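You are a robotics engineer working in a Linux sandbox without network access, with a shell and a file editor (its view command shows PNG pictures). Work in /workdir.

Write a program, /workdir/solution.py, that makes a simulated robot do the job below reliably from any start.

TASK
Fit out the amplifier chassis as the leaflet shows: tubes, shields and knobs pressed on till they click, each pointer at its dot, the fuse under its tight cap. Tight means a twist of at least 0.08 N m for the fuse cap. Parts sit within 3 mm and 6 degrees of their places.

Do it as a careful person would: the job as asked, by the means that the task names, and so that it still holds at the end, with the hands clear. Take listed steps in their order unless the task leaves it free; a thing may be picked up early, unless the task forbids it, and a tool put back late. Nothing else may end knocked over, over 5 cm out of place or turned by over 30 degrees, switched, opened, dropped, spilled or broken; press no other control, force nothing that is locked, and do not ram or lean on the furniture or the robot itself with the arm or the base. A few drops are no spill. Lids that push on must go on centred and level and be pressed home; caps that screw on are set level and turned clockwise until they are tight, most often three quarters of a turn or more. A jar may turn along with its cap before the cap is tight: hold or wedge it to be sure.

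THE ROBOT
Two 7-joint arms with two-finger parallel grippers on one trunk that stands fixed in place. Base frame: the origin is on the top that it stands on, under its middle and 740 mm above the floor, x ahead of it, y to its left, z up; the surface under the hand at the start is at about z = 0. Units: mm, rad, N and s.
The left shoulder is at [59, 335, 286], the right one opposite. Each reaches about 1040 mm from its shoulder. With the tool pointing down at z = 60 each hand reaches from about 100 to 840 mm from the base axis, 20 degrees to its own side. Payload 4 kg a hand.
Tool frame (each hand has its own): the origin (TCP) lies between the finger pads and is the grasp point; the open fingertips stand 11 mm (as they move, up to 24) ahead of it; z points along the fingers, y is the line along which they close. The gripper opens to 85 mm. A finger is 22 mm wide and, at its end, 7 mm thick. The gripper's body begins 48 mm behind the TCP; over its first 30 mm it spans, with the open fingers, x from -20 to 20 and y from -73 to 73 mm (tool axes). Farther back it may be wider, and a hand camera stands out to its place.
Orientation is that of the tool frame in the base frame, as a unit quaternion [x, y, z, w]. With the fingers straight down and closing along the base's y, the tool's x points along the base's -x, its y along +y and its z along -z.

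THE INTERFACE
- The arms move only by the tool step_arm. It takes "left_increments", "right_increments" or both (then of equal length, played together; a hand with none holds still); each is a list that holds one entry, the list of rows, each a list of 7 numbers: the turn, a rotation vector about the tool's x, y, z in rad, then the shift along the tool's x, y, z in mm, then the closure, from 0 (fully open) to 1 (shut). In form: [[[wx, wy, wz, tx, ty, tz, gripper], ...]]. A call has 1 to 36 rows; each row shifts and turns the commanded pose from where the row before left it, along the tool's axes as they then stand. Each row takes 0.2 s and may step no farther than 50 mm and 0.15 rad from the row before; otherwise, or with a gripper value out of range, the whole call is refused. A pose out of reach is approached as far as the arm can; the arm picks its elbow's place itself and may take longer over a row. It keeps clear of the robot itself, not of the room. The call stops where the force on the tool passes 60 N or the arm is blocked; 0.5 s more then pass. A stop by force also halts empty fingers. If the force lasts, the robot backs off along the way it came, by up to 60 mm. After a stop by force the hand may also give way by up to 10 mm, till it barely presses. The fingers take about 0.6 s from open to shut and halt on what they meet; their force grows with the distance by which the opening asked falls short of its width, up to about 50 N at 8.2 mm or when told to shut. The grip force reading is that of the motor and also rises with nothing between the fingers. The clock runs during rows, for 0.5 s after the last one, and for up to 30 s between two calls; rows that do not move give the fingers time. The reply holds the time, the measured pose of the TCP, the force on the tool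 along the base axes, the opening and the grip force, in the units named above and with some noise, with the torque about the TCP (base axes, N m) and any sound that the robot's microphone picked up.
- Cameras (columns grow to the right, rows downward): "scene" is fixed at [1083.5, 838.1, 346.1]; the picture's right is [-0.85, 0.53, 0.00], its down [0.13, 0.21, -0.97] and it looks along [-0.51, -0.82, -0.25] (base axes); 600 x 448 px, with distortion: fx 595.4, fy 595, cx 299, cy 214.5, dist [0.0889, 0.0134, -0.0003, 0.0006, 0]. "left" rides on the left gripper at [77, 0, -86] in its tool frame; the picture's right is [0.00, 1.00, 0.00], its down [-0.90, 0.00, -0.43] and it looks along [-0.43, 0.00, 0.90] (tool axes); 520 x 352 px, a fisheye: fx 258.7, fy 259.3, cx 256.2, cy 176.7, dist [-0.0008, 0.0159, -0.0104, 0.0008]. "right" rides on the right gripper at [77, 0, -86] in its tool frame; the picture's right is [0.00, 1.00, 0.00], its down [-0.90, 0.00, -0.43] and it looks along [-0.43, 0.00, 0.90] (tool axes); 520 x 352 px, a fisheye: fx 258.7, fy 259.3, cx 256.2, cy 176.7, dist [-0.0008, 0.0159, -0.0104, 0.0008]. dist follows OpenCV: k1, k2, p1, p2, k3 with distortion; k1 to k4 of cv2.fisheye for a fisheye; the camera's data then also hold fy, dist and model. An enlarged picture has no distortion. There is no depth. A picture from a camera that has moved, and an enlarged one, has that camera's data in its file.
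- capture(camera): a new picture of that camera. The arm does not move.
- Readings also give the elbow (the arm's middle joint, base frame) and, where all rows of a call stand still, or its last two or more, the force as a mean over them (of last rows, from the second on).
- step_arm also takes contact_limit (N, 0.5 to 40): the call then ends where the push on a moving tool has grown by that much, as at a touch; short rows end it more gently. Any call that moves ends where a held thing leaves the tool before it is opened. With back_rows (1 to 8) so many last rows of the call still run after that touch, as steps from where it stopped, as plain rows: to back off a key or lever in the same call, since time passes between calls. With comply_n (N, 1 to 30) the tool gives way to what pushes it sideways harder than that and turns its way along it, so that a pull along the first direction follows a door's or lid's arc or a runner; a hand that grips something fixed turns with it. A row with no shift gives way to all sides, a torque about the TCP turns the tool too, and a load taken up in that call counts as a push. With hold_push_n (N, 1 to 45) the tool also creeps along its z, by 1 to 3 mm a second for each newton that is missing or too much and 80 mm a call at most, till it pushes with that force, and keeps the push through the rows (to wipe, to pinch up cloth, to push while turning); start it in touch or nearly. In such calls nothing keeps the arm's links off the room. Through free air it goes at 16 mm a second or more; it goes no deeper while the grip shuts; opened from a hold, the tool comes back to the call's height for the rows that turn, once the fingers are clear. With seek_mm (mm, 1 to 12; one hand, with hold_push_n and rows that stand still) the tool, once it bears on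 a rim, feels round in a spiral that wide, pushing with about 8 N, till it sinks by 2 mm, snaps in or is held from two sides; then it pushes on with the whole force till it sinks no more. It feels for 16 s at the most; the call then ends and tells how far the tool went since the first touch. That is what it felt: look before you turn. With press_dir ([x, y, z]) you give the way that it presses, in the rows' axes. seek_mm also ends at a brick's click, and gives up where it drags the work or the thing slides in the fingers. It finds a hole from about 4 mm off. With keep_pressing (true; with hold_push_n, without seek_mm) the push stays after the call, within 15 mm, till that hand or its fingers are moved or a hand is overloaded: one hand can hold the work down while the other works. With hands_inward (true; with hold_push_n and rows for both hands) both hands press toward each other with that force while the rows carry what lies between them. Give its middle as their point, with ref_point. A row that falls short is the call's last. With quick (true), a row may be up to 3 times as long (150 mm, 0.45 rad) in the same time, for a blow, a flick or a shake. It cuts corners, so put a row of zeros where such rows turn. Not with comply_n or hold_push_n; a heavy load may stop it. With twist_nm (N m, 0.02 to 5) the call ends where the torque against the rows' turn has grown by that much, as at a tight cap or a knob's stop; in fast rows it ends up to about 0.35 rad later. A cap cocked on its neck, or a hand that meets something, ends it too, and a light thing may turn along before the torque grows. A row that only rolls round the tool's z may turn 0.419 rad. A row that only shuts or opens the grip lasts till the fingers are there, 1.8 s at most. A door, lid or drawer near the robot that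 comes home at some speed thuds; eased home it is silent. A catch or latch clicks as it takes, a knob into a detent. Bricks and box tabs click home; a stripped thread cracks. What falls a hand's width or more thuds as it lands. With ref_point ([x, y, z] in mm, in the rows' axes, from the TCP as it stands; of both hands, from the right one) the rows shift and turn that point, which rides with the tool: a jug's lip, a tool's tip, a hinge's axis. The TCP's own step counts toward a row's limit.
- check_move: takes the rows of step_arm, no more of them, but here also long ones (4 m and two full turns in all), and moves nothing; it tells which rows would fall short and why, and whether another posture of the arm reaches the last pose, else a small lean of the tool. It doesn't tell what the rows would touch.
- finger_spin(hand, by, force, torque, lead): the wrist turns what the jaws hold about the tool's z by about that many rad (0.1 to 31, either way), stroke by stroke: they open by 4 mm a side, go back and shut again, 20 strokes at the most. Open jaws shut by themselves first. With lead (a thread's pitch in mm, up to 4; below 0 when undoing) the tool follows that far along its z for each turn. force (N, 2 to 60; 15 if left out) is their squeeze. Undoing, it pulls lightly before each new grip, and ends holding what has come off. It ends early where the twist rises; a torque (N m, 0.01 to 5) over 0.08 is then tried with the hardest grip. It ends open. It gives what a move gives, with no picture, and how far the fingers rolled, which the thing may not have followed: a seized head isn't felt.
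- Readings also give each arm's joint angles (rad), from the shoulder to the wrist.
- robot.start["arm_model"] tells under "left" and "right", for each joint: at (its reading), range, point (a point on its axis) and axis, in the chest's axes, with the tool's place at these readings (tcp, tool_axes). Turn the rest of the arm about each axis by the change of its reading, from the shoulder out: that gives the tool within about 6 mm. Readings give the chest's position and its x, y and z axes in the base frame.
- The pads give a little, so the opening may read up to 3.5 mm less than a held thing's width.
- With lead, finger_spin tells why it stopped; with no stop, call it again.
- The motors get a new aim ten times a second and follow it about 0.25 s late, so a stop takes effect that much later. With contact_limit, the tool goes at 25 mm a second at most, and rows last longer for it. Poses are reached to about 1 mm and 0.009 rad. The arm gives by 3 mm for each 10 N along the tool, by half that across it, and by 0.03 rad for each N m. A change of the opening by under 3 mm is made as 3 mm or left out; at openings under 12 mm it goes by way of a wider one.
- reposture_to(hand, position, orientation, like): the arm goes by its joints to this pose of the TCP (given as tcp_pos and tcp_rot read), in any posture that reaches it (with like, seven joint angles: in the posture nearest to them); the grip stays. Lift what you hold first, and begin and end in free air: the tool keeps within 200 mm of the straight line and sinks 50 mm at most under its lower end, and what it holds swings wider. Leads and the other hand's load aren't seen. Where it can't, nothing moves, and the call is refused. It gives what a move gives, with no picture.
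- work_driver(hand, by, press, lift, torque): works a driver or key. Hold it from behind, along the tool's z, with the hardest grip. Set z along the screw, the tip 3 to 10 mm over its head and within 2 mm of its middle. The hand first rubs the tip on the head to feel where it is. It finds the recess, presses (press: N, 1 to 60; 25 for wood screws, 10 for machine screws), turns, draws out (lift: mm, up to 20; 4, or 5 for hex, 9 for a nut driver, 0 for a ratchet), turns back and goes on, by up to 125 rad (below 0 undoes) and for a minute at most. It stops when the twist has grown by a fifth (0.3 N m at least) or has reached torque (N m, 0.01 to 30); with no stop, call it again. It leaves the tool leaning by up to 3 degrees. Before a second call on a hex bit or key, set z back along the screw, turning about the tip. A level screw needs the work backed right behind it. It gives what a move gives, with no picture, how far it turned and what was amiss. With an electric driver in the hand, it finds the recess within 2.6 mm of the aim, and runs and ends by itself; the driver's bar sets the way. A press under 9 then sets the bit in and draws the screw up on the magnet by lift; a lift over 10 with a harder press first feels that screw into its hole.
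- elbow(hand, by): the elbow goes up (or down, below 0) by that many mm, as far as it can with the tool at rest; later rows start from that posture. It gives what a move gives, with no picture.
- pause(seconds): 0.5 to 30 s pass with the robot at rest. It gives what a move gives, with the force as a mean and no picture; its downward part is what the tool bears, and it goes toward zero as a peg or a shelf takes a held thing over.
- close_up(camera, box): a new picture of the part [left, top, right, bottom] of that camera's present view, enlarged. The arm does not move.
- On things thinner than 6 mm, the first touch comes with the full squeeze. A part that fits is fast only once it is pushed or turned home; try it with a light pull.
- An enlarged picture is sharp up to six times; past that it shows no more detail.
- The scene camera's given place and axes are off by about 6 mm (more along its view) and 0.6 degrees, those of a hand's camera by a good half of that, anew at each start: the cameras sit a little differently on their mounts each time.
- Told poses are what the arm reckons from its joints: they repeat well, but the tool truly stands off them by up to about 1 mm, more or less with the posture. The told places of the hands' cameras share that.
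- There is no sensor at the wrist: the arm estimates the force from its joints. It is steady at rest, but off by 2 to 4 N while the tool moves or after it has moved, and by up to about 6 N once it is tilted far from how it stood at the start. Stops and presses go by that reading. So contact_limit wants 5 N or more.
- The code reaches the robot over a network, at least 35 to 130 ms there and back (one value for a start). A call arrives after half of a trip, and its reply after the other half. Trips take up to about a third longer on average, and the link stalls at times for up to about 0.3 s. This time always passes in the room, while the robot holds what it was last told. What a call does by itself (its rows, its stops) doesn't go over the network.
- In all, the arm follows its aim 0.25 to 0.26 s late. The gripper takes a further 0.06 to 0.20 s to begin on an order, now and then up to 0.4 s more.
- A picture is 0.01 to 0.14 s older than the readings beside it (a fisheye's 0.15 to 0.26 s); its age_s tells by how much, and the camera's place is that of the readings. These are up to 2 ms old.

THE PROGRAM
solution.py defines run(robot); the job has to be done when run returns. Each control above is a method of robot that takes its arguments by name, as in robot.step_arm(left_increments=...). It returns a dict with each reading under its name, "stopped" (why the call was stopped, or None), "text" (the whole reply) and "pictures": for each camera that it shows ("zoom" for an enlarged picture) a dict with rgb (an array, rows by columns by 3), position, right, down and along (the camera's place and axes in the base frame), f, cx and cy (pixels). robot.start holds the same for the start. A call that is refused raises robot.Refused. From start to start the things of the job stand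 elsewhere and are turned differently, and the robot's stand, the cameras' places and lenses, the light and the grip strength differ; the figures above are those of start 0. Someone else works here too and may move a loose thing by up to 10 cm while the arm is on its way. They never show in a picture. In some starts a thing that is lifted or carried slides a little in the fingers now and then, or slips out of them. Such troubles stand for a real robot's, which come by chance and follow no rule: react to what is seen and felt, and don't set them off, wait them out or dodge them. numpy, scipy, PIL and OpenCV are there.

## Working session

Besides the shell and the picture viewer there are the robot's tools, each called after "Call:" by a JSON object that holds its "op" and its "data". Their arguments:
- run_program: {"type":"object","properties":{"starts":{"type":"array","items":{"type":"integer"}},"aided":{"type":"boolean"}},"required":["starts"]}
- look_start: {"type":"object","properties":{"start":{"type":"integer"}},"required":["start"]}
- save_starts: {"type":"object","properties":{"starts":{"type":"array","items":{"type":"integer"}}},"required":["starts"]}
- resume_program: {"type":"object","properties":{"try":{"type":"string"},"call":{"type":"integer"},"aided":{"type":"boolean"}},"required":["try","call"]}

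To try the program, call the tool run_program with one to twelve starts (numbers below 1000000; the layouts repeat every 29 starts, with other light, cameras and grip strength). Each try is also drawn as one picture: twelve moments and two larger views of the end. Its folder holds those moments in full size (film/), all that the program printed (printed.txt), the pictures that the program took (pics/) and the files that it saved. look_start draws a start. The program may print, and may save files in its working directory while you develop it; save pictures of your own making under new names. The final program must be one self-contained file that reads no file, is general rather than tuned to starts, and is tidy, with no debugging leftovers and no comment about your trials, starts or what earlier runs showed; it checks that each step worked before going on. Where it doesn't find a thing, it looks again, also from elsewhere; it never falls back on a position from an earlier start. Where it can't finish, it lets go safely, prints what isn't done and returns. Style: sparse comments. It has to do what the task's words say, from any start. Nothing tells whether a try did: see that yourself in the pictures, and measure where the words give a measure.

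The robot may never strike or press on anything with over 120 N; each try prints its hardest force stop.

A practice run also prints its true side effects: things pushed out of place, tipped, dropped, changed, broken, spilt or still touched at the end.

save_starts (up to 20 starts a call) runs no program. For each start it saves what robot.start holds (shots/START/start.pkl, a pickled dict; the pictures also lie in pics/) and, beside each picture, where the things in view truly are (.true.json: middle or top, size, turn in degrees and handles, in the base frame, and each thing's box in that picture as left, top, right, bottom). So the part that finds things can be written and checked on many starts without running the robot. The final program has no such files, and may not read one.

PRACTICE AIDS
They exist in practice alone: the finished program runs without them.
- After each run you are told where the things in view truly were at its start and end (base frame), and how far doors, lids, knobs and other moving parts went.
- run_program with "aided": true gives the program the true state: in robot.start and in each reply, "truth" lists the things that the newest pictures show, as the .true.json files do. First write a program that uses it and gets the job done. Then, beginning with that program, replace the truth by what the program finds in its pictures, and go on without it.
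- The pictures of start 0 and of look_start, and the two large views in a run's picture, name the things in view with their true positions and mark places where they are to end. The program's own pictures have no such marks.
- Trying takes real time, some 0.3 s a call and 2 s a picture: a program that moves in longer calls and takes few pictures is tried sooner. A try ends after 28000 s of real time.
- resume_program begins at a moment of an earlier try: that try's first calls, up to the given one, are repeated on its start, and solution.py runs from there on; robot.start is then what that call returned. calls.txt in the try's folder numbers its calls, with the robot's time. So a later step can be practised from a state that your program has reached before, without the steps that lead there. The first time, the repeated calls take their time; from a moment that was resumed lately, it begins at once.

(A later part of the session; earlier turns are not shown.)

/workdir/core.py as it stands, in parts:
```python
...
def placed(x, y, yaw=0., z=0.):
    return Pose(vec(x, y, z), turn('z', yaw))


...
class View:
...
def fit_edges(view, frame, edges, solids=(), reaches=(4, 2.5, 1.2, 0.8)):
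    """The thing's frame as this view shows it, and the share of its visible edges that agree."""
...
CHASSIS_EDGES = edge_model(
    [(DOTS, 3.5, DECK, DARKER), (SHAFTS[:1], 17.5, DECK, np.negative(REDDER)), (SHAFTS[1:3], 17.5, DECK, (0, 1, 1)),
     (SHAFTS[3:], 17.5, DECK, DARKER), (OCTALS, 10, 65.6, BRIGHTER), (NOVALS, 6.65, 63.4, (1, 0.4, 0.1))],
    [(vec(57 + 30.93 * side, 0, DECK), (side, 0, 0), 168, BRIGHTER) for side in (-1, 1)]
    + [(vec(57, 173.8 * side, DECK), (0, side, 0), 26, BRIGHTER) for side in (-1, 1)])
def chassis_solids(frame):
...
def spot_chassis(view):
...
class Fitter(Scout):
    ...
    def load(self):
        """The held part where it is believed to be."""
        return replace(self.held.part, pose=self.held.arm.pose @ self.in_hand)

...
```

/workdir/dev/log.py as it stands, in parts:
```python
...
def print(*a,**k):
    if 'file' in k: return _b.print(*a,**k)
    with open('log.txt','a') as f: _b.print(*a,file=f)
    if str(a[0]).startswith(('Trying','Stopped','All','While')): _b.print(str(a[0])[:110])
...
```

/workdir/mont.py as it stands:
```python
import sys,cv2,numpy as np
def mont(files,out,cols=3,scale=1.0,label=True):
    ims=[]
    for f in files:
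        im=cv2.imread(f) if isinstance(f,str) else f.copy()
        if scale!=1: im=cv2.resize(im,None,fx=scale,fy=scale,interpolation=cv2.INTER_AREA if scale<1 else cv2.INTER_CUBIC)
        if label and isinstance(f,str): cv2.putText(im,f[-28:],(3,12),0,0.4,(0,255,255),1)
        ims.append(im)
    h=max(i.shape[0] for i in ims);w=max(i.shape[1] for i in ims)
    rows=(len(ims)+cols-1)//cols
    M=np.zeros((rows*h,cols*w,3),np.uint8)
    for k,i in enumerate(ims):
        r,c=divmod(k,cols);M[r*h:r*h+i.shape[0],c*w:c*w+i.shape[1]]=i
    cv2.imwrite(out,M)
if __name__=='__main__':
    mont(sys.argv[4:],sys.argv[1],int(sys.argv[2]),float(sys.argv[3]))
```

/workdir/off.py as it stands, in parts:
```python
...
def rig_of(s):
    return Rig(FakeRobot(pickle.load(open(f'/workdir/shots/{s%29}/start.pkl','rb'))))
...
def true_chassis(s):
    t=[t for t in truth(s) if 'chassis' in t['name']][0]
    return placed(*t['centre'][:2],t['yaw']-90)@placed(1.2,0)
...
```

View /workdir/v/m.png

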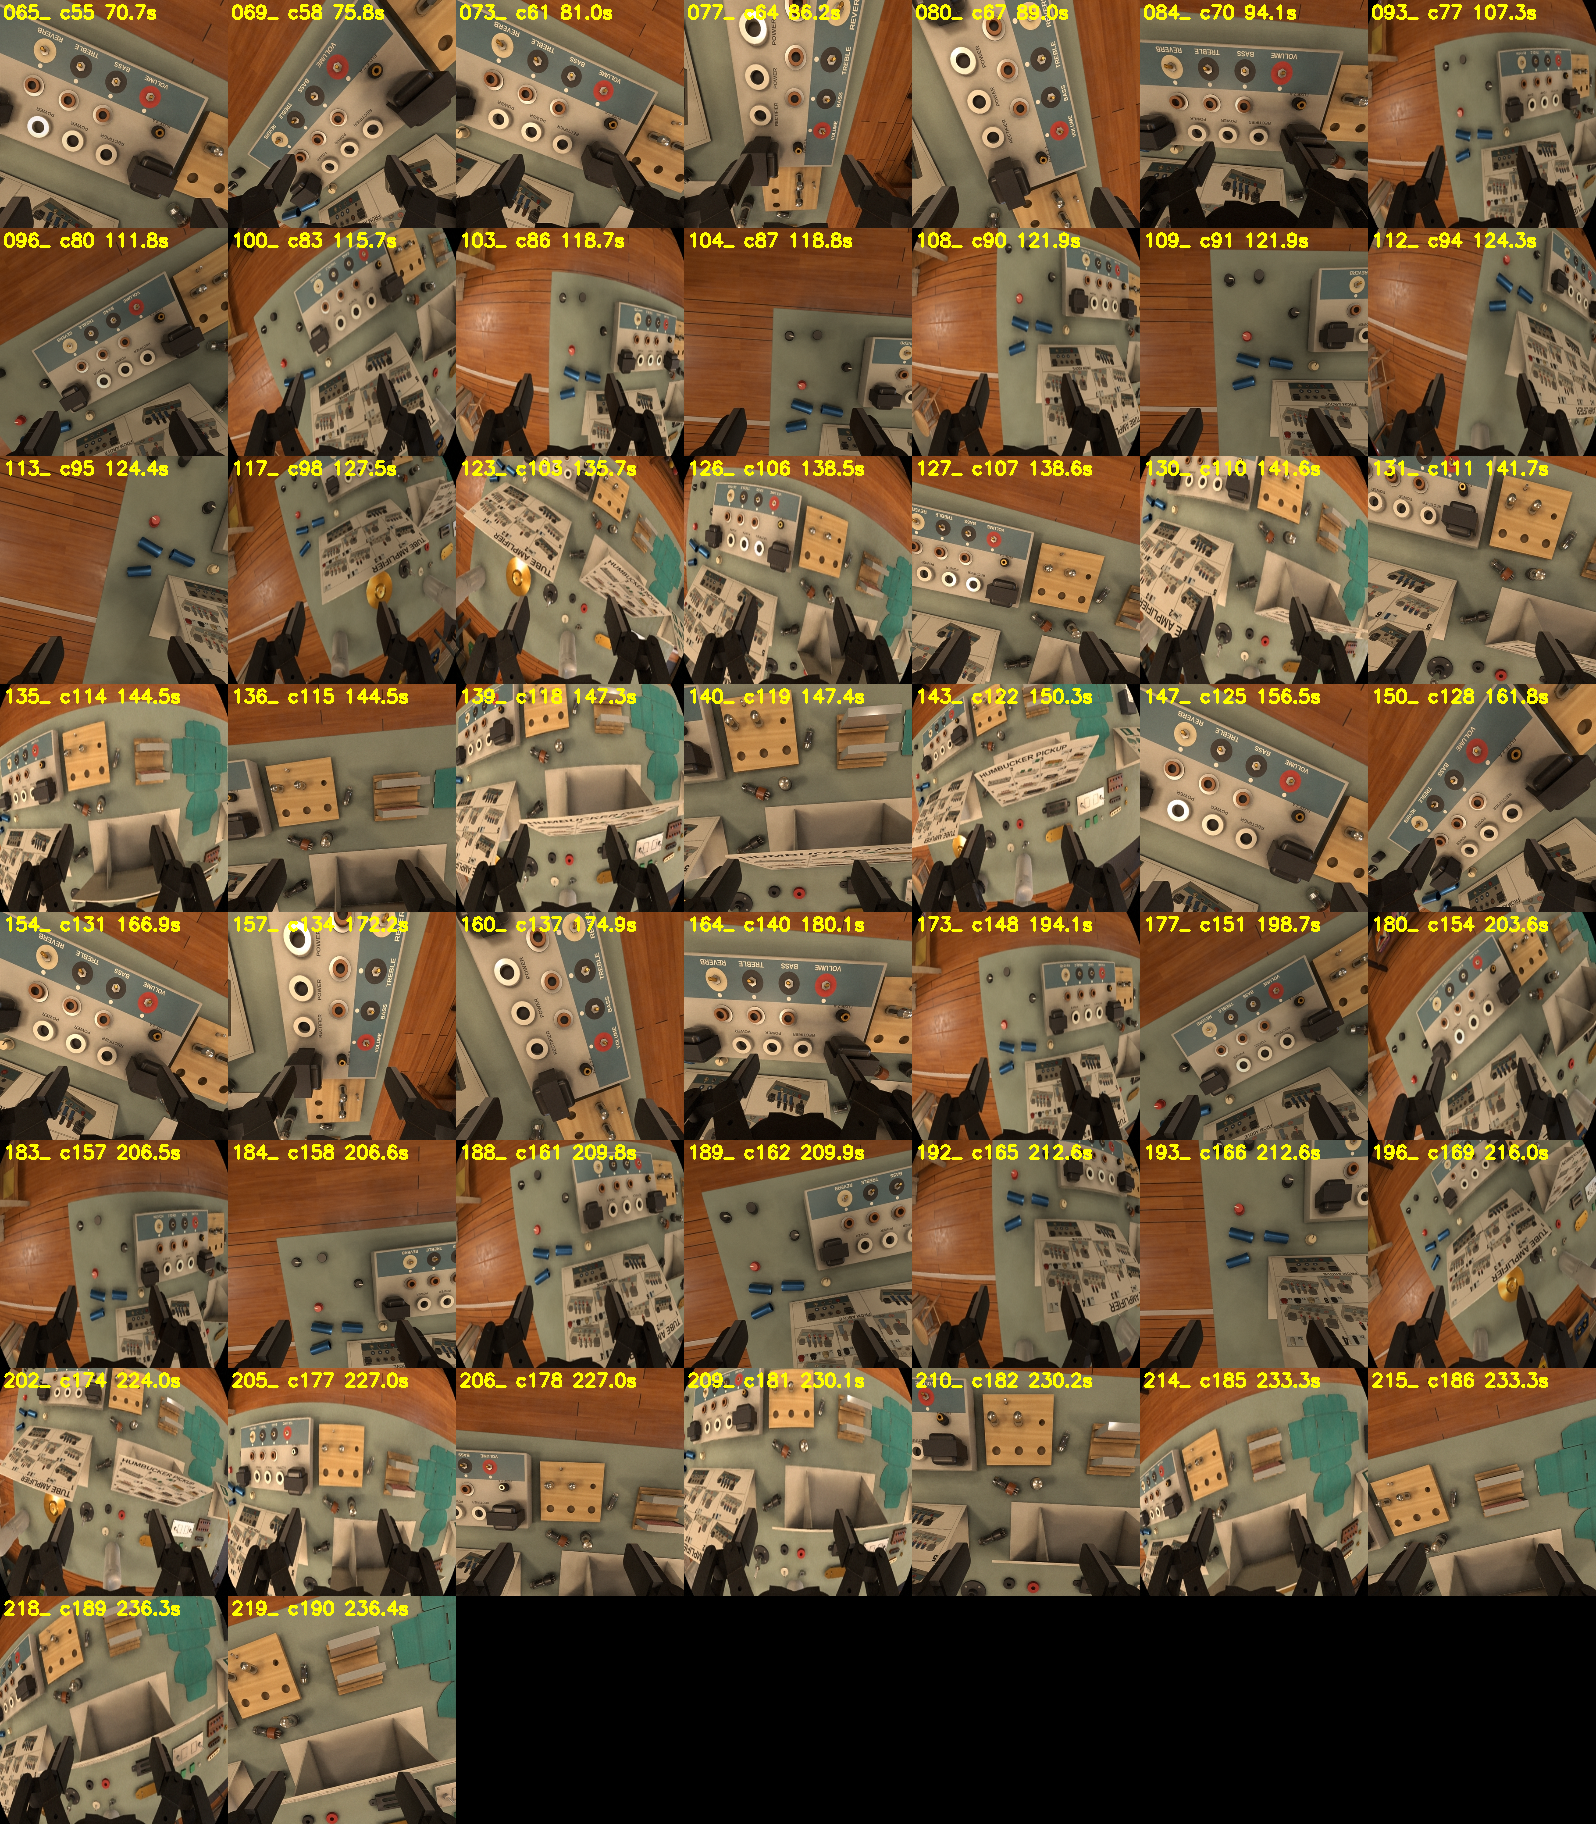

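```bash
cd /workdir && cat src/30_view.py src/40_chassis.py; cat off.py; cat runs/046_start1007/pics/065_zoom.json; echo; cat runs/046_start1007/pics/043_right.json
```

```text
# ---------------------------------------------------------------- pictures

def told_pose(picture):
    R = np.c_[picture['right'], picture['down'], picture['along']]
    return Pose(vec(*picture['position']), Rotation.from_matrix(R).as_matrix())


def nudge(error):
    """A small displacement: three shifts, then three turns in degrees."""
    return Pose(error[:3], Rotation.from_rotvec(np.radians(error[3:])).as_matrix())


def project(lens, eye, points):
    local = (points - eye.p) @ eye.R
    flat, depth = local[..., :2], local[..., 2:]
    if lens.get('model') == 'fisheye':
        angle = np.arctan2(norm(flat)[..., None], depth)
        flat = unit(flat) * angle * np.polyval([*lens['dist'][::-1], 1], np.minimum(angle, 1.3) ** 2)
    else:
        flat = flat / np.maximum(depth, 1)
    return flat * [lens['f'], lens.get('fy', lens['f'])] + [lens['cx'], lens['cy']]


def sample(image, pixels):
    pixels = np.clip(pixels, -1e4, 1e4).astype(np.float32)
    return cv2.remap(image, pixels[..., 0], pixels[..., 1], cv2.INTER_LINEAR, borderMode=cv2.BORDER_REPLICATE)


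def in_sight(origin, points, solids):
    """Which points no solid's box hides from the origin."""
    seen, ways = np.ones(points.shape[:-1], bool), unit(points - origin)
    for solid in solids:
        toward_it = solid.frame.p - origin
        if toward_it @ toward_it - (ways @ toward_it).max(initial=0) ** 2 > solid.half @ solid.half:
            continue
        eye, ray = -toward_it @ solid.frame.R, (points - origin) @ solid.frame.R + 1e-9
        a, b = (-solid.half - eye) / ray, (solid.half - eye) / ray
        enter, leave = np.minimum(a, b).max(-1), np.maximum(a, b).min(-1)
        seen &= (enter > leave) | (enter > 0.999) | (leave < 0)
    return seen


class View:
    def __init__(self, picture, arm):
        self.lens, self.arm, self.told = picture, arm, told_pose(picture)
        self.image = cv2.GaussianBlur(picture['rgb'].astype(np.float32), (0, 0), 0.6)
        self.free = np.ones(self.image.shape[:2], np.uint8)
        self.free[[0, 1, -2, -1]] = self.free[:, [0, 1, -2, -1]] = 0
        self.mask_fingers(arm.gap)

    @property
    def eye(self):
        return self.told @ nudge(self.arm.mount_error)

    @property
    def tool(self):
        return self.told @ self.arm.mount.inverse()

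    @cached_property
    def colours(self):
        """The picture's opponent colours less the bench's."""
        colours = opponents(self.image)
        seen = cv2.blur(colours, (5, 5))[self.free > 0][::5]
        bench = self.arm.bench_colour
        for width in (0.05, 0.04, 0.03):
            near = (np.abs(seen - bench) < [1.5, width, 3 * width]).all(1)
            if near.mean() > 0.04:
                bench = np.median(seen[near], 0)
        return colours - bench.astype(np.float32)

    @cached_property
    def likeness(self):
        """For each named colour, how like it each pixel is, from 0 to 1."""
        light, red, blue = cv2.split(cv2.GaussianBlur(self.colours, (0, 0), 1.1))
        tint = red + 0.25 * blue
        glare = tint + 0.1 * blue + 0.25 * np.maximum(light - 0.15, 0)
        grey = band(tint, 0.02, 0.065, 0.16, 0.21) * band(blue, -0.27, -0.18, 0.2, 0.3)
        warm = np.maximum(band(red, 0.04, 0.08, 0.17, 0.22), band(self.image[..., 0], 236, 248, 256, 257) * (red < 0.17))
        return dict(bench=band(glare, -0.06, -0.025, 0.025, 0.06) * band(blue, -0.2, -0.12, 0.16, 0.24),
                    paper=band(glare, 0.025, 0.06, 0.2, 0.28) * band(blue, -0.28, -0.18, 0.18, 0.28),
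                    wood=band(red, 0.1, 0.16, 0.34, 0.42) * band(blue, -0.7, -0.55, -0.28, -0.18),
                    metal=grey, black=grey * np.clip(0.5 - 1.3 * light, 0.3, 1),
                    cream=warm * band(blue + red / 2, -0.235, -0.175, -0.05, -0.005) * np.clip(1 + 2 * light, 0, 1),
                    brown=band(red, 0.25, 0.38, 0.62, 0.8) * np.clip(0.3 - 3 * light, 0, 1),
                    red=band(red, 0.3, 0.5, 2, 3) * band(blue, -0.65, -0.52, 0, 0.1),
                    blue=band(red, -2, -1, -0.3, -0.15) * band(blue, 0.3, 0.5, 2, 3))

    def project(self, points):
        return project(self.lens, self.eye, points)

    def pick(self, image, points):
        return sample(image, self.project(points).reshape(len(points), -1, 2)).reshape(points.shape[:-1] + image.shape[2:])

    def mask_fingers(self, gap):
        h, tip, slack = gap / 2, fingertip(gap), 1 if self.arm.mount_error.any() else 6
        blocks = [(11, h, h + 8, tip, tip - 38), (8, h, h + 14, tip - 5, tip - 38), (20, h - 2, h + 36, tip - 36, -75),
                  (20, 0, h, -47, -75)]
        for (x, near, far, front, back), side in itertools.product(blocks, (-1, 1)):
            corners = grid(np.linspace(-x - slack, x + slack, 3), side * np.linspace(near - slack, far + slack, 3),
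                           np.linspace(back, front + slack, 3))
            outline = cv2.convexHull(self.project(self.tool.apply(corners)).round().astype(np.int32))
            cv2.fillConvexPoly(self.free, outline, 0)

    def shows(self, points, solids=()):
        """Which points are in the picture with nothing in front of them."""
        pixels = self.project(points).round().astype(int)
        rows, columns = self.free.shape
        seen = self.free[pixels[..., 1].clip(0, rows - 1), pixels[..., 0].clip(0, columns - 1)] > 0
        return seen & in_sight(self.eye.p, points, solids)

    def find_edges(self, points, outward, tangents, tints, reach):
        """Looks across model edges for the strongest step; a tint is the colour step outward, or zero for any.

        Returns the strengths, the pixels found and the picture's directions across the edges.
        """
        pixels = self.project(points)
        along = unit(self.project(points + 0.1 * tangents) - pixels)
        across = along[:, ::-1] * [1, -1]
        across *= np.sign(((self.project(points + 0.1 * outward) - pixels) * across).sum(1) + 1e-12)[:, None]
        span = np.maximum(reach * self.lens['f'] / norm(points - self.eye.p), 2)
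        count = 2 * int(min(span.max(), 30)) + 5
        offsets = span[:, None] * np.linspace(-1, 1, count)
        line = pixels[:, None] + offsets[..., None] * across[:, None]
        profile = sum(sample(self.image, line + shift * along[:, None]) for shift in (-1, 0, 1)) / 3
        pitch = offsets[:, 1] - offsets[:, 0]
        step = np.gradient(profile, axis=1) / (pitch[:, None, None] * (profile.mean((1, 2), keepdims=True) + 25))
        strength = np.where(tints.any(1)[:, None], np.einsum('nkc,nc->nk', step, unit(tints)), norm(step))
        best, rows = strength[:, 1:-1].argmax(1) + 1, np.arange(len(points))
        before, peak, after = (strength[rows, best + k] for k in (-1, 0, 1))
        fine = np.clip(0.5 * (after - before) / np.maximum(2 * peak - before - after, 1e-6), -1, 1)
        found = pixels + (offsets[rows, best] + fine * pitch)[:, None] * across
        return np.where(peak >= np.maximum(before, after), peak, 0), found, across


class Sheet:
    """A level raster over the bench: rows run along x, columns along y."""

    def __init__(self, xs, ys, pitch):
        self.pitch, self.origin = pitch, vec(xs[0], ys[0])
        self.xy = np.stack(np.meshgrid(np.arange(*xs, pitch), np.arange(*ys, pitch), indexing='ij'), -1)

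    def points(self, z):
        return np.dstack([self.xy, np.full(self.xy.shape[:2], z)])

    def cell(self, points):
        index = ((points[..., :2] - self.origin) / self.pitch).round().astype(int)
        return tuple(np.moveaxis(index.clip(0, np.subtract(self.xy.shape[:2], 1)), -1, 0))


def band(values, a, b, c, d):
    """Rises from 0 at a to 1 at b, and falls from c to d."""
    return np.clip(np.minimum((values - a) / (b - a), (d - values) / (d - c)), 0, 1)


def opponents(rgb):
    """Log brightness, red against green, blue against yellow."""
    r, g, b = np.moveaxis(np.log(np.asarray(rgb, np.float32) + 12), -1, 0)
    return np.stack([(r + g + b) / 3, r - g, b - (r + g) / 2], -1)


def match_edges(view, frame, edges, reach, solids):
    """Those of a thing's level edge points that were found, their pixels and the directions across them."""
    local, outward, tints = edges
    points, outward = frame.apply(local), outward @ frame.R.T
    strength, pixels, across = view.find_edges(points, outward, np.cross(UP, outward), tints, reach)
    seen = view.shows(points + UP, solids)
    good = seen & (strength > 0.035)
    return local[good], pixels[good], across[good], seen.sum()


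def fit_edges(view, frame, edges, solids=(), reaches=(4, 2.5, 1.2, 0.8)):
    """The thing's frame as this view shows it, and the share of its visible edges that agree."""
    for reach in reaches:
        local, pixels, across, seen = match_edges(view, frame, edges, reach, solids)
        if len(local) < 30:
            return frame, 0.
        scale = norm(frame.apply(local) - view.eye.p) / view.lens['f']

        def moved(v):
            return frame @ placed(v[0], v[1], v[3], v[2])

        def misses(v):
            miss = ((view.project(moved(v).apply(local)) - pixels) * across).sum(1) * scale
            return np.r_[miss, 0.15 * moved(v).p[2], 0.02 * v]

        fit = least_squares(misses, np.zeros(4), loss='cauchy', f_scale=reach / 4)
        frame = moved(fit.x)
    return frame, (np.abs(fit.fun[:-5]) < 0.5).sum() / seen


def edge_model(circles, lines):
    """Points, outward directions and colour steps of level circles and straight edges."""
    edges = []
    for places, radius, z, tint in circles:
        ways = toward(np.arange(0, 360, 15 if radius > 5 else 22.5))
        edges += [(vec(*place, z) + radius * way, way, tint) for place in places for way in ways]
    for middle, way, half, tint in lines:
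        edges += [(middle + s * np.cross(UP, way), way, tint) for s in np.linspace(-half, half, int(half / 4))]
    return [np.array(column, float) for column in zip(*edges)]


def best_match(image, draw, radius, sheet, yaws, method=cv2.TM_CCOEFF_NORMED):
    """Score and pose of the best match of a pattern; draw(x, y) gives its channels and where it counts."""
    steps = np.arange(-int(radius / sheet.pitch), int(radius / sheet.pitch) + 1) * sheet.pitch
    x, y = np.meshgrid(steps, steps, indexing='ij')
    border = len(steps) // 2
    image = cv2.copyMakeBorder(image.astype(np.float32), *[border] * 4, cv2.BORDER_REPLICATE)
    best = (-1, None)
    for yaw in yaws:
        c, s, _ = toward(yaw)
        pattern, mask = draw(c * x + s * y, c * y - s * x)
        score = cv2.matchTemplate(image, pattern.astype(np.float32), method, mask=mask.astype(np.uint8))
        score[~(np.abs(score) <= 1)] = -1
        cell = np.unravel_index(score.argmax(), score.shape)
        if score[cell] > best[0]:
            best = (score[cell], placed(*sheet.xy[cell], yaw))
    return best


# ---------------------------------------------------------------- the chassis
# Its frame: origin on the bench under the middle of the row of small sockets, x toward the knobs.

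DECK = 54.
OCTALS = [(-58, -60), (-58, 0), (-58, 60)]
NOVALS = [(0, -30), (0, 30), (0, 90)]
SHAFTS = [(56, -90), (56, -30), (56, 30), (56, 90)]
DOTS = [(32.5, y) for _, y in SHAFTS]
HOLDER = (10, -125)
BRIGHTER, DARKER, REDDER = (1, 1, 1), (-1, -1, -1), (1, -0.5, -0.5)

CHASSIS_EDGES = edge_model(
    [(DOTS, 3.5, DECK, DARKER), (SHAFTS[:1], 17.5, DECK, np.negative(REDDER)), (SHAFTS[1:3], 17.5, DECK, (0, 1, 1)),
     (SHAFTS[3:], 17.5, DECK, DARKER), (OCTALS, 10, 65.6, BRIGHTER), (NOVALS, 6.65, 63.4, (1, 0.4, 0.1))],
    [(vec(57 + 30.93 * side, 0, DECK), (side, 0, 0), 168, BRIGHTER) for side in (-1, 1)]
    + [(vec(57, 173.8 * side, DECK), (0, side, 0), 26, BRIGHTER) for side in (-1, 1)])


def chassis_solids(frame):
    solids = [Box(frame, (-96, 95), (-180, 180), (0, DECK))]
    for side in (-1, 1):
        solids += [Box(frame, (-70, -42), (95 * side, 168 * side), (0, 115)),
                   Box(frame, (-86, -24), (104 * side, 155 * side), (0, 111))]
    for places, radius, top in ((OCTALS, 18, 66), (NOVALS, 11.5, 63.5), (SHAFTS, 3.2, 70.5), ([HOLDER], 11, 75)):
        solids += [Rod(frame @ placed(*place), radius, (DECK - 1, top)) for place in places]
    return solids


def draw_chassis(x, y):
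    rgb = np.full(x.shape + (3,), (120, 120, 90))
    rgb[(np.abs(x) < 95) & (np.abs(y) < 180)] = (165, 140, 105)
    rgb[(np.abs(x - 57) < 31) & (np.abs(y) < 174)] = (85, 90, 80)
    rgb[(np.abs(x + 56) < 28) & (np.abs(np.abs(y) - 132) < 34)] = (60, 48, 38)
    dark = (50, 38, 28)
    for places, radius, colour in ((OCTALS, 18, (220, 195, 150)), (OCTALS, 10, dark), (NOVALS, 11.5, (150, 85, 42)),
                                   (NOVALS, 6.5, dark), (SHAFTS[:1], 17.5, (190, 60, 40)), (SHAFTS[1:3], 17.5, (75, 60, 48)),
                                   (SHAFTS[3:], 17.5, (220, 180, 115)), ([HOLDER], 11, dark)):
        for a, b in places:
            rgb[np.hypot(x - a, y - b) < radius] = colour
    return cv2.GaussianBlur(opponents(rgb) * [1, 2, 2], (0, 0), 0.8), (np.abs(x) < 102) & (np.abs(y) < 186)


def spot_chassis(view):
    sheet = Sheet((400, 900), (view.eye.p[1] - 520, view.eye.p[1] + 520), 5)
    score, rough = best_match(opponents(view.pick(view.image, sheet.points(DECK + 4))) * [1, 2, 2], draw_chassis, 215, sheet,
                              range(0, 360, 8))
    sheet = Sheet(rough.p[0] + vec(-230, 230), rough.p[1] + vec(-230, 230), 2.5)
    return best_match(opponents(view.pick(view.image, sheet.points(DECK + 4))) * [1, 2, 2], draw_chassis, 215, sheet,
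                      rough.yaw + np.arange(-6, 6.1, 1.5))


def calibrate(arm, views, frame, solids):
    """Finds how the hand's camera sits on its mount from views of the chassis; returns the chassis frame."""
    matches = []
    for view in views:
        seen, share = fit_edges(view, frame, CHASSIS_EDGES, solids, (9, 6, 4, 2.5, 1.2))
        if share > 0.45:
            matches.append((view, *match_edges(view, seen, CHASSIS_EDGES, 1, solids)[:3]))
    if len(matches) < 3:
        raise Trouble('too few clear views of the chassis')

    def misses(v):
        chassis, shifts = frame @ placed(*v[6:9]), v[9:].reshape(-1, 3)
        terms = [0.3 * v[:3] / 4, 0.3 * v[3:6] / 0.4, 0.3 * shifts.ravel() / 0.4]
        for (view, local, pixels, across), shift in zip(matches, shifts):
            eye = view.told @ nudge(v[:6]) + shift
            miss = ((project(view.lens, eye, chassis.apply(local)) - pixels) * across).sum(1)
            terms.append(0.3 * np.arcsinh(miss / 0.3) / 3)
        return np.concatenate(terms)

    fit = least_squares(misses, np.r_[arm.mount_error, np.zeros(3 + 3 * len(matches))])
    arm.mount_error = fit.x[:6]
    return frame @ placed(*fit.x[6:9])


import pickle,glob,json,numpy as np,cv2,types,os
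from core import *
from mont import mont
np.set_printoptions(precision=2,suppress=True,linewidth=200)
class FakeRobot:
    class Refused(Exception): pass
    def __init__(s,start): s.start=start
def rig_of(s):
    return Rig(FakeRobot(pickle.load(open(f'/workdir/shots/{s%29}/start.pkl','rb'))))
def load_view(f,rig,own_err=False):
    d=pickle.load(open(f,'rb'));arm=rig.arms[d['side']=='right']
    rig.reply=dict(rig.reply);rig.reply[d['side']+'_finger_gap']=d['gap']
    if own_err: arm.mount_error=d['err']
    v=View(d['pic'],arm);v.d=d;v.name=f;return v
def views(s,rig=None):
    rig=rig or rig_of(s)
    return rig,[load_view(f,rig) for f in sorted(glob.glob(f'/workdir/ds/{s}/v*.pkl'))]
def truth(s):
    out={}
    L=[t for f in sorted(glob.glob(f'/workdir/ds/{s}/v*.pkl')) for t in pickle.load(open(f,'rb'))['truth'] or []]
    for t in L: out[(t['name'],tuple(t['centre']))]=t
    return list(out.values())
def true_chassis(s):
    t=[t for t in truth(s) if 'chassis' in t['name']][0]
    return placed(*t['centre'][:2],t['yaw']-90)@placed(1.2,0)
def bgr(v): return np.ascontiguousarray(v.lens['rgb'][...,::-1]).copy()
def draw_pts(im,v,P,c=(0,255,0),k=1):
    for q in v.project(np.array(P,float).reshape(-1,3)):
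        if np.isfinite(q).all() and np.abs(q).max()<3000: cv2.circle(im,tuple(int(x) for x in np.round((q+.5)*k-.5)),0,c,-1)
def draw_box(im,v,b,c=(0,255,0),k=1):
    C=b.corners()
    for i in range(8):
        for j in (1,2,4):
            if not i&j: draw_pts(im,v,np.linspace(C[i],C[i|j],40),c,k)
ERRS=pickle.load(open('/workdir/errs.pkl','rb')) if os.path.exists('/workdir/errs.pkl') else {}
def setup(s):
    rig,V=views(s);C=true_chassis(s)
    for a in rig.arms:
        a.mount_error=ERRS.get((s,a.side),np.zeros(6))
        mine=[v for v in V if v.arm is a]
        if mine: a.bench_colour=bench_colour(mine[0],C)
    return rig,V,C
KINDS={'rectifier tube':RECTIFIER,'power tube':POWER,'preamp tube':PREAMP,'tube shield':SHIELD,'cartridge fuse':FUSE,'fuse cap':CAP,'red pointer knob':RED,'black pointer knob':BLACK,'cream pointer knob':CREAM}
def true_parts(s):
    out=[]
    for t in truth(s):
        k=KINDS.get(t['name'])
        if k: 
            c=np.array(t['centre'])
            if not any(o[0] is k and norm(o[1]-c)<8 for o in out): out.append((k,c,k.length>40 and c[2]<20,t))
    return out
def replay(d):
    s=int(d.rstrip('/').split('start')[-1]);rig=rig_of(s)
    V=[load_view(f,rig) for f in sorted(glob.glob(d+'/v*.pkl'))]
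    for v in V:
        v.arm.mount=Pose(*v.d['mount'])
    C=true_chassis(s%29)
    for a in rig.arms:
        mine=[v for v in V if v.arm is a and v.d['tag']=='sweep']
        if mine:
            a.bench_colour=bench_colour(mine[0],C)
            later=[v for v in V if v.arm is a and v.d['err'].any()]
            if later: a.mount_error=later[0].d['err']
            else: calibrate(a,[v for v in V if v.arm is a and v.d['tag']=='calibrate'],C,chassis_solids(C)[1:5])
    S=[v for v in V if v.d['tag']=='sweep' and not v.d['err'].any()]
    return s,rig,V,C,[v for v in S if v.lens.get('model')=='fisheye'],[v for v in S if v.lens.get('model')!='fisheye']
KN={k.name:k for k in KINDS.values()}
def load_state(f):
    d=pickle.load(open(f,'rb'));s=int(f.split('start')[-1].split('/')[0]);rig=rig_of(s);F=Fitter(rig)
    b=F.bench=Bench(Pose(*d['chassis']));b.sheet=Sheet((200,1000),d['origin'][1]+vec(0,1400-1e-3),4)
    b.rack=Pose(*d['rack']);b.leaflets=[Pose(*x) for x in d['leaflets']];b.top,b.bare,b.stand=d['top'],d['bare'],d['stand']
    b.clutter=[Clutter(b.sheet,d['away']<1)]
    b.loose,b.fitted=([Part(KN[n],Pose(*p),sc,a) for n,p,sc,a in d[k]] for k in('loose','fitted'))
    b.foreign=d.get('foreign',(b.sheet.xy[...,0]<380));b.fallen={KN[n] for n in d.get('fallen',[])}
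    F.arms=[]
    for side,err,col,m in d['arms']:
        a=rig.arms[side=='right'];a.mount_error,a.bench_colour,a.mount=err,col,Pose(*m);F.arms.append(a)
    F.d=d;return F
def put(arm,tool,gap=85.):
    r=arm.rig.reply=dict(arm.rig.reply);q=arm.solve(tool)
    r[arm.side+'_tcp_pos']=tool.p;r[arm.side+'_tcp_rot']=Rotation.from_matrix(tool.R).as_quat();r[arm.side+'_joint angles']=q;r[arm.side+'_finger_gap']=gap;arm.aim=tool
def noted(v):
    n=v.d['note'];return n and Part(KN[n[0]],Pose(np.array(n[1]),np.array(n[2])))
def truth_near(v,p,r=10):
    n={'fuse':'cartridge fuse'}.get(p.kind.name,p.kind.name.replace(' knob',' pointer knob'))
    T=[t for t in v.d['truth'] or [] if t['name']==n and norm(np.array(t['centre'])-p.middle)<r];return T[0] if T else None
{"position": [712.6, -35.2, 433.7], "right": [0.4068, -0.9135, -0.0024], "down": [-0.8888, -0.3964, 0.2298], "along": [-0.2109, -0.0914, -0.9732], "f": 507.2, "cx": 259.0, "cy": 366.5, "age_s": 0.211}
{"position": [745.6, -218.7, 449.7], "right": [0.1633, -0.9865, -0.0018], "down": [-0.9598, -0.1593, 0.2312], "along": [-0.2283, -0.036, -0.9729], "f": 258.7, "cx": 256.2, "cy": 176.7, "fy": 259.3, "dist": [-0.0008, 0.0159, -0.0104, 0.0008], "model": "fisheye", "age_s": 0.214}
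```

```bash
cd /workdir && sed -n 1,60p src/80_job.py; sed -n '/def free_hands/,$p' src/80_job.py; cat dev/log.py dev/hooks.py
```

```text
# ---------------------------------------------------------------- the job

@dataclass
class Step:
    """A part, its place on the chassis, and the heights of its foot on the rim, surely past it, and seated."""
    kind: Kind
    place: tuple
    touch: float
    inside: float
    seated: float
    clicks: bool = True


STEPS = [Step(kind, place, 67.5, 61, 57) for kind, place in zip((RECTIFIER, POWER, POWER), OCTALS)] \
    + [Step(PREAMP, place, 65.5, 61, 58) for place in NOVALS] + [Step(SHIELD, place, 65, 60.5, 57) for place in NOVALS] \
    + [Step(FUSE, HOLDER, 75, 68, 63, False), Step(CAP, HOLDER, 76, 0, 72, False)] \
    + [Step(kind, place, 70.5, 62, 58) for kind, place in zip((RED, BLACK, BLACK, CREAM), SHAFTS)]
THREAD = 950.


class Fitter(Scout):
    """Takes the parts and puts them in."""

    def __init__(self, rig):
        super().__init__(rig)
        self.held = self.in_hand = self.dropped = None
        self.chassis_moved, self.turned, self.attempts, self.searches = False, 0., [], []

    def plan(self, part, seat, thorough):
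        ready = not part.tilt or part.lying and part.kind not in KNOBS
        direct = cheapest(plan_seating(arm, part, seat, self.bench.solids(part)) for arm in self.arms if ready)
        if not thorough or self.bench.in_rack(part) or direct and direct.cost < 24:
            return direct
        shift = plan_shift(self.arms, part, righted(part.kind, part.tilt), seat, self.bench)
        if not shift and not direct and righted(part.kind, part.tilt) != part.tilt:
            return plan_shift(self.arms, part, part.tilt, seat, self.bench)
        return shift if shift and (not direct or shift.cost < direct.cost + 8) else direct

    def choose(self, step):
        """The plan for the handiest part of the kind that a close look confirms."""
        def effort(part):
            plan, tried = self.plan(part, seat, False), sum(norm(part.middle - point) < 30 for point in self.attempts)
            return (plan.cost if plan else 40) + 100 * max(0.45 - part.score, 0) + 10 * tried + part.floor

        seat = self.bench.chassis @ placed(*step.place, 180, step.seated)
        for part in sorted(self.bench.of_kind(step.kind), key=effort):
            found = self.inspect(part)
            if not found and part.score > 0.45:
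                self.look_round(part.middle)
                raise Trouble(f'a {step.kind.name} is not where it was')
            if plan := found and self.plan(found, seat, True):
                return plan
            pushable = found and (found.lying or found.kind.short) and found.score > 0.45
            if push := pushable and plan_push(self.arms, found, self.bench):
                self.push(*push)
                self.look_round(found.middle)
                raise Trouble(f'the {step.kind.name} was hemmed in and has been pushed aside')
        self.searches.append(step)
    def free_hands(self):
        """Puts back what is held, or else lowers it onto whatever is under it, and gets the hands clear."""
        try:
            if self.held and self.gripping():
                self.lay_down(self.held.part.pose)
        except Trouble:
            if self.held and self.gripping():
                self.held.arm.move(self.held.arm.aim - self.load().floor * UP, 5, still=1, contact_limit=7)
        if self.held:
            self.dropped, self.held = self.load(), None
        for arm in self.busy:
            if arm.opening < max(arm.gap - 2, 1):
                arm.grip(float(np.clip(arm.gap + 10, 30, OPEN)))
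            if arm.pose.p[2] < 150:
                arm.rise(LIFT)

    def recover(self):
        """Frees the hands after a mishap, and looks for what has been dropped or moved."""
        self.free_hands()
        if self.chassis_moved:
            self.bench.move_chassis(self.find_chassis())
            self.measure_chassis()
            self.chassis_moved = False
        if lost := self.dropped:
            self.bench.fallen.add(lost.kind)
            known = len(self.bench.of_kind(lost.kind))
            self.look_round(lost.middle)
            self.dropped = None
            if len(self.bench.of_kind(lost.kind)) <= known:
                self.search()

    def persist(self, action, rounds):
        """Repeats the action, with a recovery after each mishap, till it returns True."""
        mishap = None
        for _ in range(rounds):
            try:
                if mishap:
                    self.recover()
                mishap = None
                if action():
                    return
            except MISHAPS as trouble:
                mishap = trouble
                print(f'Trying again: {trouble}.')
        raise Impasse(mishap or 'it takes too many tries')

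    def advance(self, number):
        """Brings the step with this number one move further; True once it is done."""
        step, fitted = STEPS[number], self.bench.fitted
        if len(fitted) == number:
            plan = self.choose(step)
            self.take(plan)
            if not plan.seats:
                return self.lay_down(plan.goal)
            self.press_in(step)
        if step.kind is FUSE:
            self.bench.loose = [part for part in self.bench.loose if part.kind is not FUSE]
        if step.kind is CAP:
            self.tighten(fitted[-1])
        return True

    def withdraw(self):
        """Leaves the hands empty and away from the work."""
        for action in [self.free_hands] + [partial(self.park, arm) for arm in self.busy]:
            try:
                action()
            except MISHAPS as trouble:
                print(f'While withdrawing: {trouble}.')


def run(robot):
    fitter, done = Fitter(Rig(robot)), 0
    try:
        fitter.persist(fitter.start, 3)
        for done in range(len(STEPS)):
            fitter.persist(partial(fitter.advance, done), 14)
        print('All parts are fitted.')
    except Exception as cause:
        print(f'Stopped: {cause}. Not done: {", ".join(step.kind.name for step in STEPS[done:])}.')
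    fitter.withdraw()
import builtins as _b,time as _time
def print(*a,**k):
    if 'file' in k: return _b.print(*a,**k)
    with open('log.txt','a') as f: _b.print(*a,file=f)
    if str(a[0]).startswith(('Trying','Stopped','All','While')): _b.print(str(a[0])[:110])
def _true(rig,kind,near):
    names={'fuse':'cartridge fuse'};n=names.get(kind.name,kind.name.replace(' knob',' pointer knob'))
    L=[t for t in rig.last_truth or [] if t['name']==n]
    return min(L,key=lambda t:norm(vec(*t['centre'])-near),default=None)
def _err(f,label,pose,kind):
    m=pose.at(0,0,kind.length/2);t=_true(f.rig,kind,m)
    if t:
        e=t['centre']-m;tl=np.degrees(np.arccos(pose.z[2].clip(-1,1)));yw=round(wrap(t['yaw']+90-pose.yaw)) if kind in KNOBS else 0
        print(f'   [{label}]',kind.name,e.round(1),'tilt',t['tilt'],'/',round(float(tl),1),'yaw',yw,'!!' if norm(e)>3.2 or abs(t['tilt']-tl)>3 or abs(yw)>4 else '')
def _note(self,p): self.rig.note=(p.kind.name,p.pose.p.tolist(),p.pose.R.tolist())
_confirm=Fitter.confirm
def confirm(self,arm,part):
    _note(self,part);_err(self,'pick',part.pose,part.kind);_confirm(self,arm,part);self.rig.note=None
Fitter.confirm=confirm
_take=Fitter.take
def take(self,plan):
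    print(' ',self.rig.count,plan.part.kind.name,plan.arm.side,'seat' if plan.seats else f'shift to {plan.goal.p[:2].round()}',plan.part.middle.round(),plan.part.tilt,'cost',round(plan.cost),'score',round(plan.part.score,2));return _take(self,plan)
Fitter.take=take
_carry=Fitter.carry
def carry(self,goal,h):
    _carry(self,goal,h);p=self.load();_err(self,'held',p.pose,p.kind);_note(self,p)
Fitter.carry=carry
_let=Fitter.let_go
def let_go(self,pose,parts):
    print('   release off',(self.load().pose.p-pose.p).round(1));return _let(self,pose,parts)
Fitter.let_go=let_go
_feel=Arm.feel_for_hole
def feel(self,w):
    z=self.pose.p[2];r=_feel(self,w);print('   SEEK',self.rig.count,w,r);return r
Arm.feel_for_hole=feel
_follow=Arm.follow
def follow(self,poses,still=0,**o):
    y=self.pose.yaw;r=_follow(self,poses,still,**o)
    if 'twist_nm' in o: print('   stroke',round(wrap(y-self.pose.yaw)),r,self.reading('moment'),[(t['centre'][2],t['yaw']) for t in self.rig.last_truth or [] if t['name']=='fuse cap'])
    return r
Arm.follow=follow
_recover=Fitter.recover
def recover(self):
    p=self.held and not self.gripping() and self.load()
    if p: print('   DROP',self.rig.count,p.kind.name,'from',self.held.part.middle.round(),'at',p.middle.round(),'seats',self.held.seats)
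    self.rig.seen={};_recover(self)
    if p: print('   dropped now',[(t['centre'],t['tilt']) for t in self.rig.seen.values() if t['name'].replace('pointer ','').replace('cartridge ','')==p.kind.name],'seen',[(q.middle.round().tolist(),q.tilt,round(float(q.score),2)) for q in self.bench.of_kind(p.kind)])
Fitter.recover=recover
_fit=Fitter.advance;_last=[None]
def advance(self,n):
    self.rig.note=None
    if n<len(self.bench.fitted)-1: return True
    if n!=_last[0]: print(f'== {STEPS[n].kind.name} call {self.rig.count} cpu {_time.process_time():.0f}')
    _last[0]=n
    return _fit(self,n)
Fitter.advance=advance
def _dump(self,name):
    b=self.bench;P=lambda p:(p.p,p.R)
    _pk.dump(dict(chassis=P(b.chassis),rack=P(b.rack),leaflets=[P(f) for f in b.leaflets],away=b.clutter[0].away.astype('f4'),origin=b.sheet.origin,top=b.top,bare=b.bare,stand=b.stand,foreign=b.foreign,fallen=[k.name for k in b.fallen],
        loose=[(p.kind.name,P(p.pose),p.score,p.area) for p in b.loose],fitted=[(p.kind.name,P(p.pose),1,0) for p in b.fitted],
        arms=[(a.side,a.mount_error,a.bench_colour,P(a.mount)) for a in self.arms],call=self.rig.count,n=_n[0]),open(name,'wb'))
_choose=Fitter.choose
def choose(self,step):
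    _dump(self,f's{self.rig.count:04d}.pkl');return _choose(self,step)
Fitter.choose=choose
_inspect=Fitter.inspect
def inspect(self,part):
    _note(self,part);r=_inspect(self,part);self.rig.note=None
    if r is None: print('   not confirmed',part.kind.name,part.middle.round(),round(part.score,2),'view',_n[0],[(p.kind.name,p.middle.round(),round(p.score,2)) for p in self.bench.loose if norm(p.middle-part.middle)<60])
    return r
Fitter.inspect=inspect
_search=Fitter.search
def search(self):
    print('   SEARCH',self.rig.count,_n[0]);_search(self)
Fitter.search=search
import pickle as _pk
_n=[0];_look=Arm.look
def look(self,*a,**k):
    v=_look(self,*a,**k);_n[0]+=1
    import inspect
    tag=inspect.stack()[1].function
    _pk.dump(dict(pic=v.lens,side=self.side,gap=float(self.reading('finger_gap')),err=self.mount_error,mount=(self.mount.p,self.mount.R),tag=tag,truth=self.rig.last_truth,note=getattr(self.rig,'note',None)),open(f'v{_n[0]:03d}.pkl','wb'))
    v.n=_n[0]
    return v
Arm.look=look
_call=Rig.call
def call(self,name,**k):
    try: r=_call(self,name,**k)
    except Refusal as e:
        print('  REFUSED',getattr(self,'count',0),np.round(k.get('position',0)),np.round(k.get('like',0),2),self.reply[k.get('hand','left')+'_joint angles'],e);raise
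    if hasattr(self,'seen'): self.seen.update({(t['name'],tuple(np.round(np.array(t['centre'])/15))):t for t in r.get('truth') or []})
    self.last_truth=r.get('truth');self.count=getattr(self,'count',0)+1
    extra=[l[:160] for l in r['text'].split('\n') if not l.startswith(('left_','right_','time','chest','taken')) and 'joints allow' not in l and 'times; it' not in l]
    if name in('step_arm','reposture_to','finger_spin'):
        h=k.get('hand') or ('left' if 'left_increments' in k else 'right');a=self.arms[h=='right']
        q=r[h+'_joint angles']
        with open('moves.txt','a') as f: print(self.count,name[:4],h[0],r['time'],r[h+'_tcp_pos'],'e',(a.pose.p-(a.aim.p if name=='step_arm' else k.get('position',a.aim.p))).round(1).tolist(),'F',r[h+'_contact_force'],'Mz',round(float(a.pose.z@r[h+'_moment']),2),'gap',r[h+'_finger_gap'],'q',[round(x,1) for x in q],('dq',round(float(np.abs(np.subtract(q,k['like'])).max()),2)) if 'like' in k else '',extra or '',file=f)
    extra=[e[:70] for e in extra if 'changed by as much' not in e and 'snap' not in e and 'sank and' not in e and 'push on' not in e]
    if extra: print('  call',self.count,extra)
    return r
Rig.call=call

_MODEL={'left': {'at': [-0.13701, 0.27576, -0.68836, 1.57813, 0.17733, 1.35228, 2.5693], 'range': [[-3.05433, 3.05433], [-2.19911, 2.19911], [-3.05433, 3.05433], [0.03491, 2.53073], [-3.05433, 3.05433], [-2.04204, 2.04204], [-3.05433, 3.05433]], 'point': [[60.0, 330.0, -128.3], [59.3, 335.3, 0.0], [115.1, 349.5, 202.5], [168.7, 351.9, 406.0], [336.6, 236.4, 361.8], [423.5, 180.3, 338.8], [423.2, 180.1, 171.3]], 'axis': [[0.0, 0.0, -1.0], [-0.1365, 0.9906, 0.0], [0.2697, 0.0372, 0.9622], [0.5001, 0.8485, -0.1729], [0.8209, -0.5281, -0.2173], [0.5409, 0.8411, -0.0007], [-0.0008, -0.0003, -1.0]], 'slides':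 [False, False, False, False, False, False, False], 'tcp': [423.1, 180.1, 29.3], 'tool_axes': [[-1.0, -0.0008, 0.0008], [-0.0008, 1.0, -0.0003], [-0.0008, -0.0003, -1.0]]}, 'right': {'at': [-0.13596, 0.27088, -0.72955, 1.40098, 0.17959, 1.53694, 2.56075], 'range': [[-3.05433, 3.05433], [-2.19911, 2.19911], [-3.05433, 3.05433], [0.03491, 2.53073], [-3.05433, 3.05433], [-2.04204, 2.04204], [-3.05433, 3.05433]], 'point': [[60.0, -330.0, -128.3], [59.3, -335.3, 0.0], [114.2, -349.3, 202.7], [166.5, -351.6, 406.6], [337.2, -232.0, 400.7], [425.6, -173.7, 397.1], [425.6, -173.6, 229.7]], 'axis': [[0.0, 0.0, 1.0], [0.1355, 0.9908, 0.0], [-0.2651, 0.0363, -0.9635], [-0.5352, 0.8257, 0.1783], [-0.8353, -0.5487, 0.0337], [-0.5491, 0.8358, -0.0002], [-0.0003, 0.0001, 1.0]], 'slides': [False, False, False, False, False, False, False], 'tcp': [425.6, -173.6, 87.6], 'tool_axes': [[-1.0, -0.0005, -0.0003], [-0.0005, 1.0, -0.0001], [0.0003, -0.0001, -1.0]]}}
_init=Rig.__init__
def init(self,robot):
    self.last_truth=robot.start.get('truth')
    if robot.start['time']>0:
        st=dict(robot.pause(seconds=0.5));st['arm_model']=_MODEL
        st['pictures']={s:robot.capture(camera=s)['pictures'][s] for s in('left','right')}
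        robot.start=st;self.resumed=True
    _init(self,robot)
    if hasattr(self,'resumed'):
        for a in self.arms: a.opening=0. if a.reading('grasp_force')>20 else float(min(85,a.reading('finger_gap')))
Rig.__init__=init
```

Call:
{"op": "save_starts", "data": {"starts": [1007]}}

```text
shots/1007: start.pkl, pics/000_scene.true.json, pics/000_right.true.json, pics/000_left.true.json
```

```bash
cd /workdir && export OMP_NUM_THREADS=1 OPENBLAS_NUM_THREADS=1 && cat > plain.py <<'E'
from off import *
def pics(d):
    fs=sorted(glob.glob(d+'/pics/*.png'),key=lambda f:int(f.split('/')[-1].split('_')[0]))
    pc=[c for c in map(str.split,open(d+'/calls.txt')) if c[3] in('capture','close_up')]
    fs=[f for f in fs if not f.split('/')[-1].startswith('000')]
    out={}
    for f,c in zip(fs,pc):
        j=json.load(open(f[:-4]+'.json'));j['rgb']=cv2.imread(f)[...,::-1].copy();j['file']=f;out[int(c[0])]=j
    return out
def view(rig,p,side,gap=85.):
    rig.reply=dict(rig.reply);rig.reply[side+'_finger_gap']=gap
    return View(p,rig.arms[side=='right'])
E
cat > t81.py <<'E'
from plain import *
rig=rig_of(1007);P=pics('runs/046_start1007');C=true_chassis(21);print(C.p,C.yaw)
sol=chassis_solids(C)[1:5]
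for c in (10,80,151):
    v=view(rig,P[c],'left');rough=spot_chassis(v)[1]
    f,sh=fit_edges(v,rough,CHASSIS_EDGES,sol,(9,6,4,2.5,1.2));print(c,rough.p,f.p,f.yaw,sh)
    F=placed(*f.p[:2],f.yaw)
    cs={10:range(55,71,3),80:range(125,141,3),151:[k for k in P if 192<k<240]}[c]
    for k in cs:
        side='right' if list(cs).index(k)<6 or c!=151 else 'left'
        v=view(rig,P[k],side)
        for F0 in (F,C):
            g,sh=fit_edges(v,F0,CHASSIS_EDGES,sol,(9,6,4,2.5,1.2));print('   ',k,side,(g.p-C.p).round(1),round(g.yaw-C.yaw,2),round(sh,2),end=' | ')
        print()
E
python3 t81.py
```

```text
[690.2    6.04   0.  ] 2.0
10 [685.    9.5   0. ] [685.33   8.03  -3.7 ] 1.5846648510323682 0.99
    55 right [ -2.1   5.6 -24. ] -0.59 0.14 |     55 right [4.3 1.5 3.6] -0.68 0.99 | 
    58 right [ -3.6   6.4 -13.4] -0.44 0.16 |     58 right [ 4.  -1.4  2.7] -0.65 0.98 | 
    61 right [-1.3  6.  -9.7] 1.37 0.1 |     61 right [3.6 1.6 3.2] -0.66 1.0 | 
    64 right [0.9 2.7 3.1] -0.67 0.97 |     64 right [0.9 2.7 3.1] -0.67 0.97 | 
    67 right [1.6 3.2 3.3] -0.68 0.99 |     67 right [1.6 3.2 3.3] -0.68 0.99 | 
    70 right [-1.9  2.5 -5.3] 1.17 0.12 |     70 right [4.1 1.1 3.1] -0.64 0.98 | 
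80 [685.    9.2   0. ] [685.24   8.09  -3.77] 1.5843205566252323 0.99
    125 right [ -2.1   5.4 -24. ] -0.58 0.15 |     125 right [4.4 1.4 3.5] -0.68 1.0 | 
    128 right [ -3.4   5.5 -13.4] -0.46 0.16 |     128 right [ 4.1 -1.5  2.5] -0.67 0.97 | 
    131 right [-1.2  3.2 -6.2] 1.31 0.12 |     131 right [3.7 1.6 3.5] -0.65 1.0 | 
    134 right [0.8 2.7 3. ] -0.67 0.97 |     134 right [0.8 2.7 3. ] -0.67 0.97 | 
    137 right [1.8 3.2 3.1] -0.64 1.0 |     137 right [1.8 3.2 3.1] -0.64 1.0 | 
    140 right [-2.   2.5 -4.8] 1.51 0.14 |     140 right [4.4 1.  3. ] -0.63 0.97 | 
151 [685.    9.5   0. ] [685.34   7.97  -3.7 ] 1.6127913708041994 0.9925
    193 right [ 2.7  2.4 -4.9] -1.32 0.08 |     193 right [11.6  0.9 -2.2] -0.62 0.41 | 
    196 right [ -0.8   5.6 -19.1] 1.43 0.11 |     196 right [4.5 1.3 3.5] -0.68 0.99 | 
    199 right [ -3.3   5.9 -13.4] -0.48 0.15 |     199 right [ 4.3 -1.5  2.5] -0.66 0.97 | 
    202 right [3.6 1.6 3.3] -0.67 1.0 |     202 right [3.6 1.6 3.3] -0.67 1.0 | 
    205 right [0.7 2.8 3. ] -0.66 0.98 |     205 right [0.7 2.8 3. ] -0.66 0.98 | 
    208 right [1.8 2.8 3.3] -0.65 0.99 |     208 right [1.8 2.8 3.3] -0.65 0.99 | 
    211 left [-2.1  2.8 -4.6] 1.61 0.15 |     211 left [4.3 0.8 2.9] -0.65 0.97 | 
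    216 left [-5.3  1.4 -3.8] -0.39 1.0 |     216 left [-5.3  1.4 -3.8] -0.39 1.0 | 
    219 left [ 0.3  5.5 -2.7] -0.38 1.0 |     219 left [ 0.3  5.5 -2.7] -0.38 1.0 | 
    222 left [-4.4  1.1 -3.9] -0.38 0.99 |     222 left [-4.4  1.1 -3.9] -0.38 0.99 | 
    225 left [-3.  -5.6 -2.2] -0.39 1.0 |     225 left [-3.  -5.6 -2.2] -0.39 1.0 | 
    228 left [-4.4 -4.1 -3.1] -0.42 0.99 |     228 left [-4.4 -4.1 -3.1] -0.42 0.99 | 
    231 left [-3.2  3.1 -3.7] -0.36 0.98 |     231 left [-3.2  3.1 -3.7] -0.36 0.98 | 
    237 left [-4.9  1.9  0. ] -0.39 0.0 |     237 left [0. 0. 0.] 0.0 0.0 | 
```

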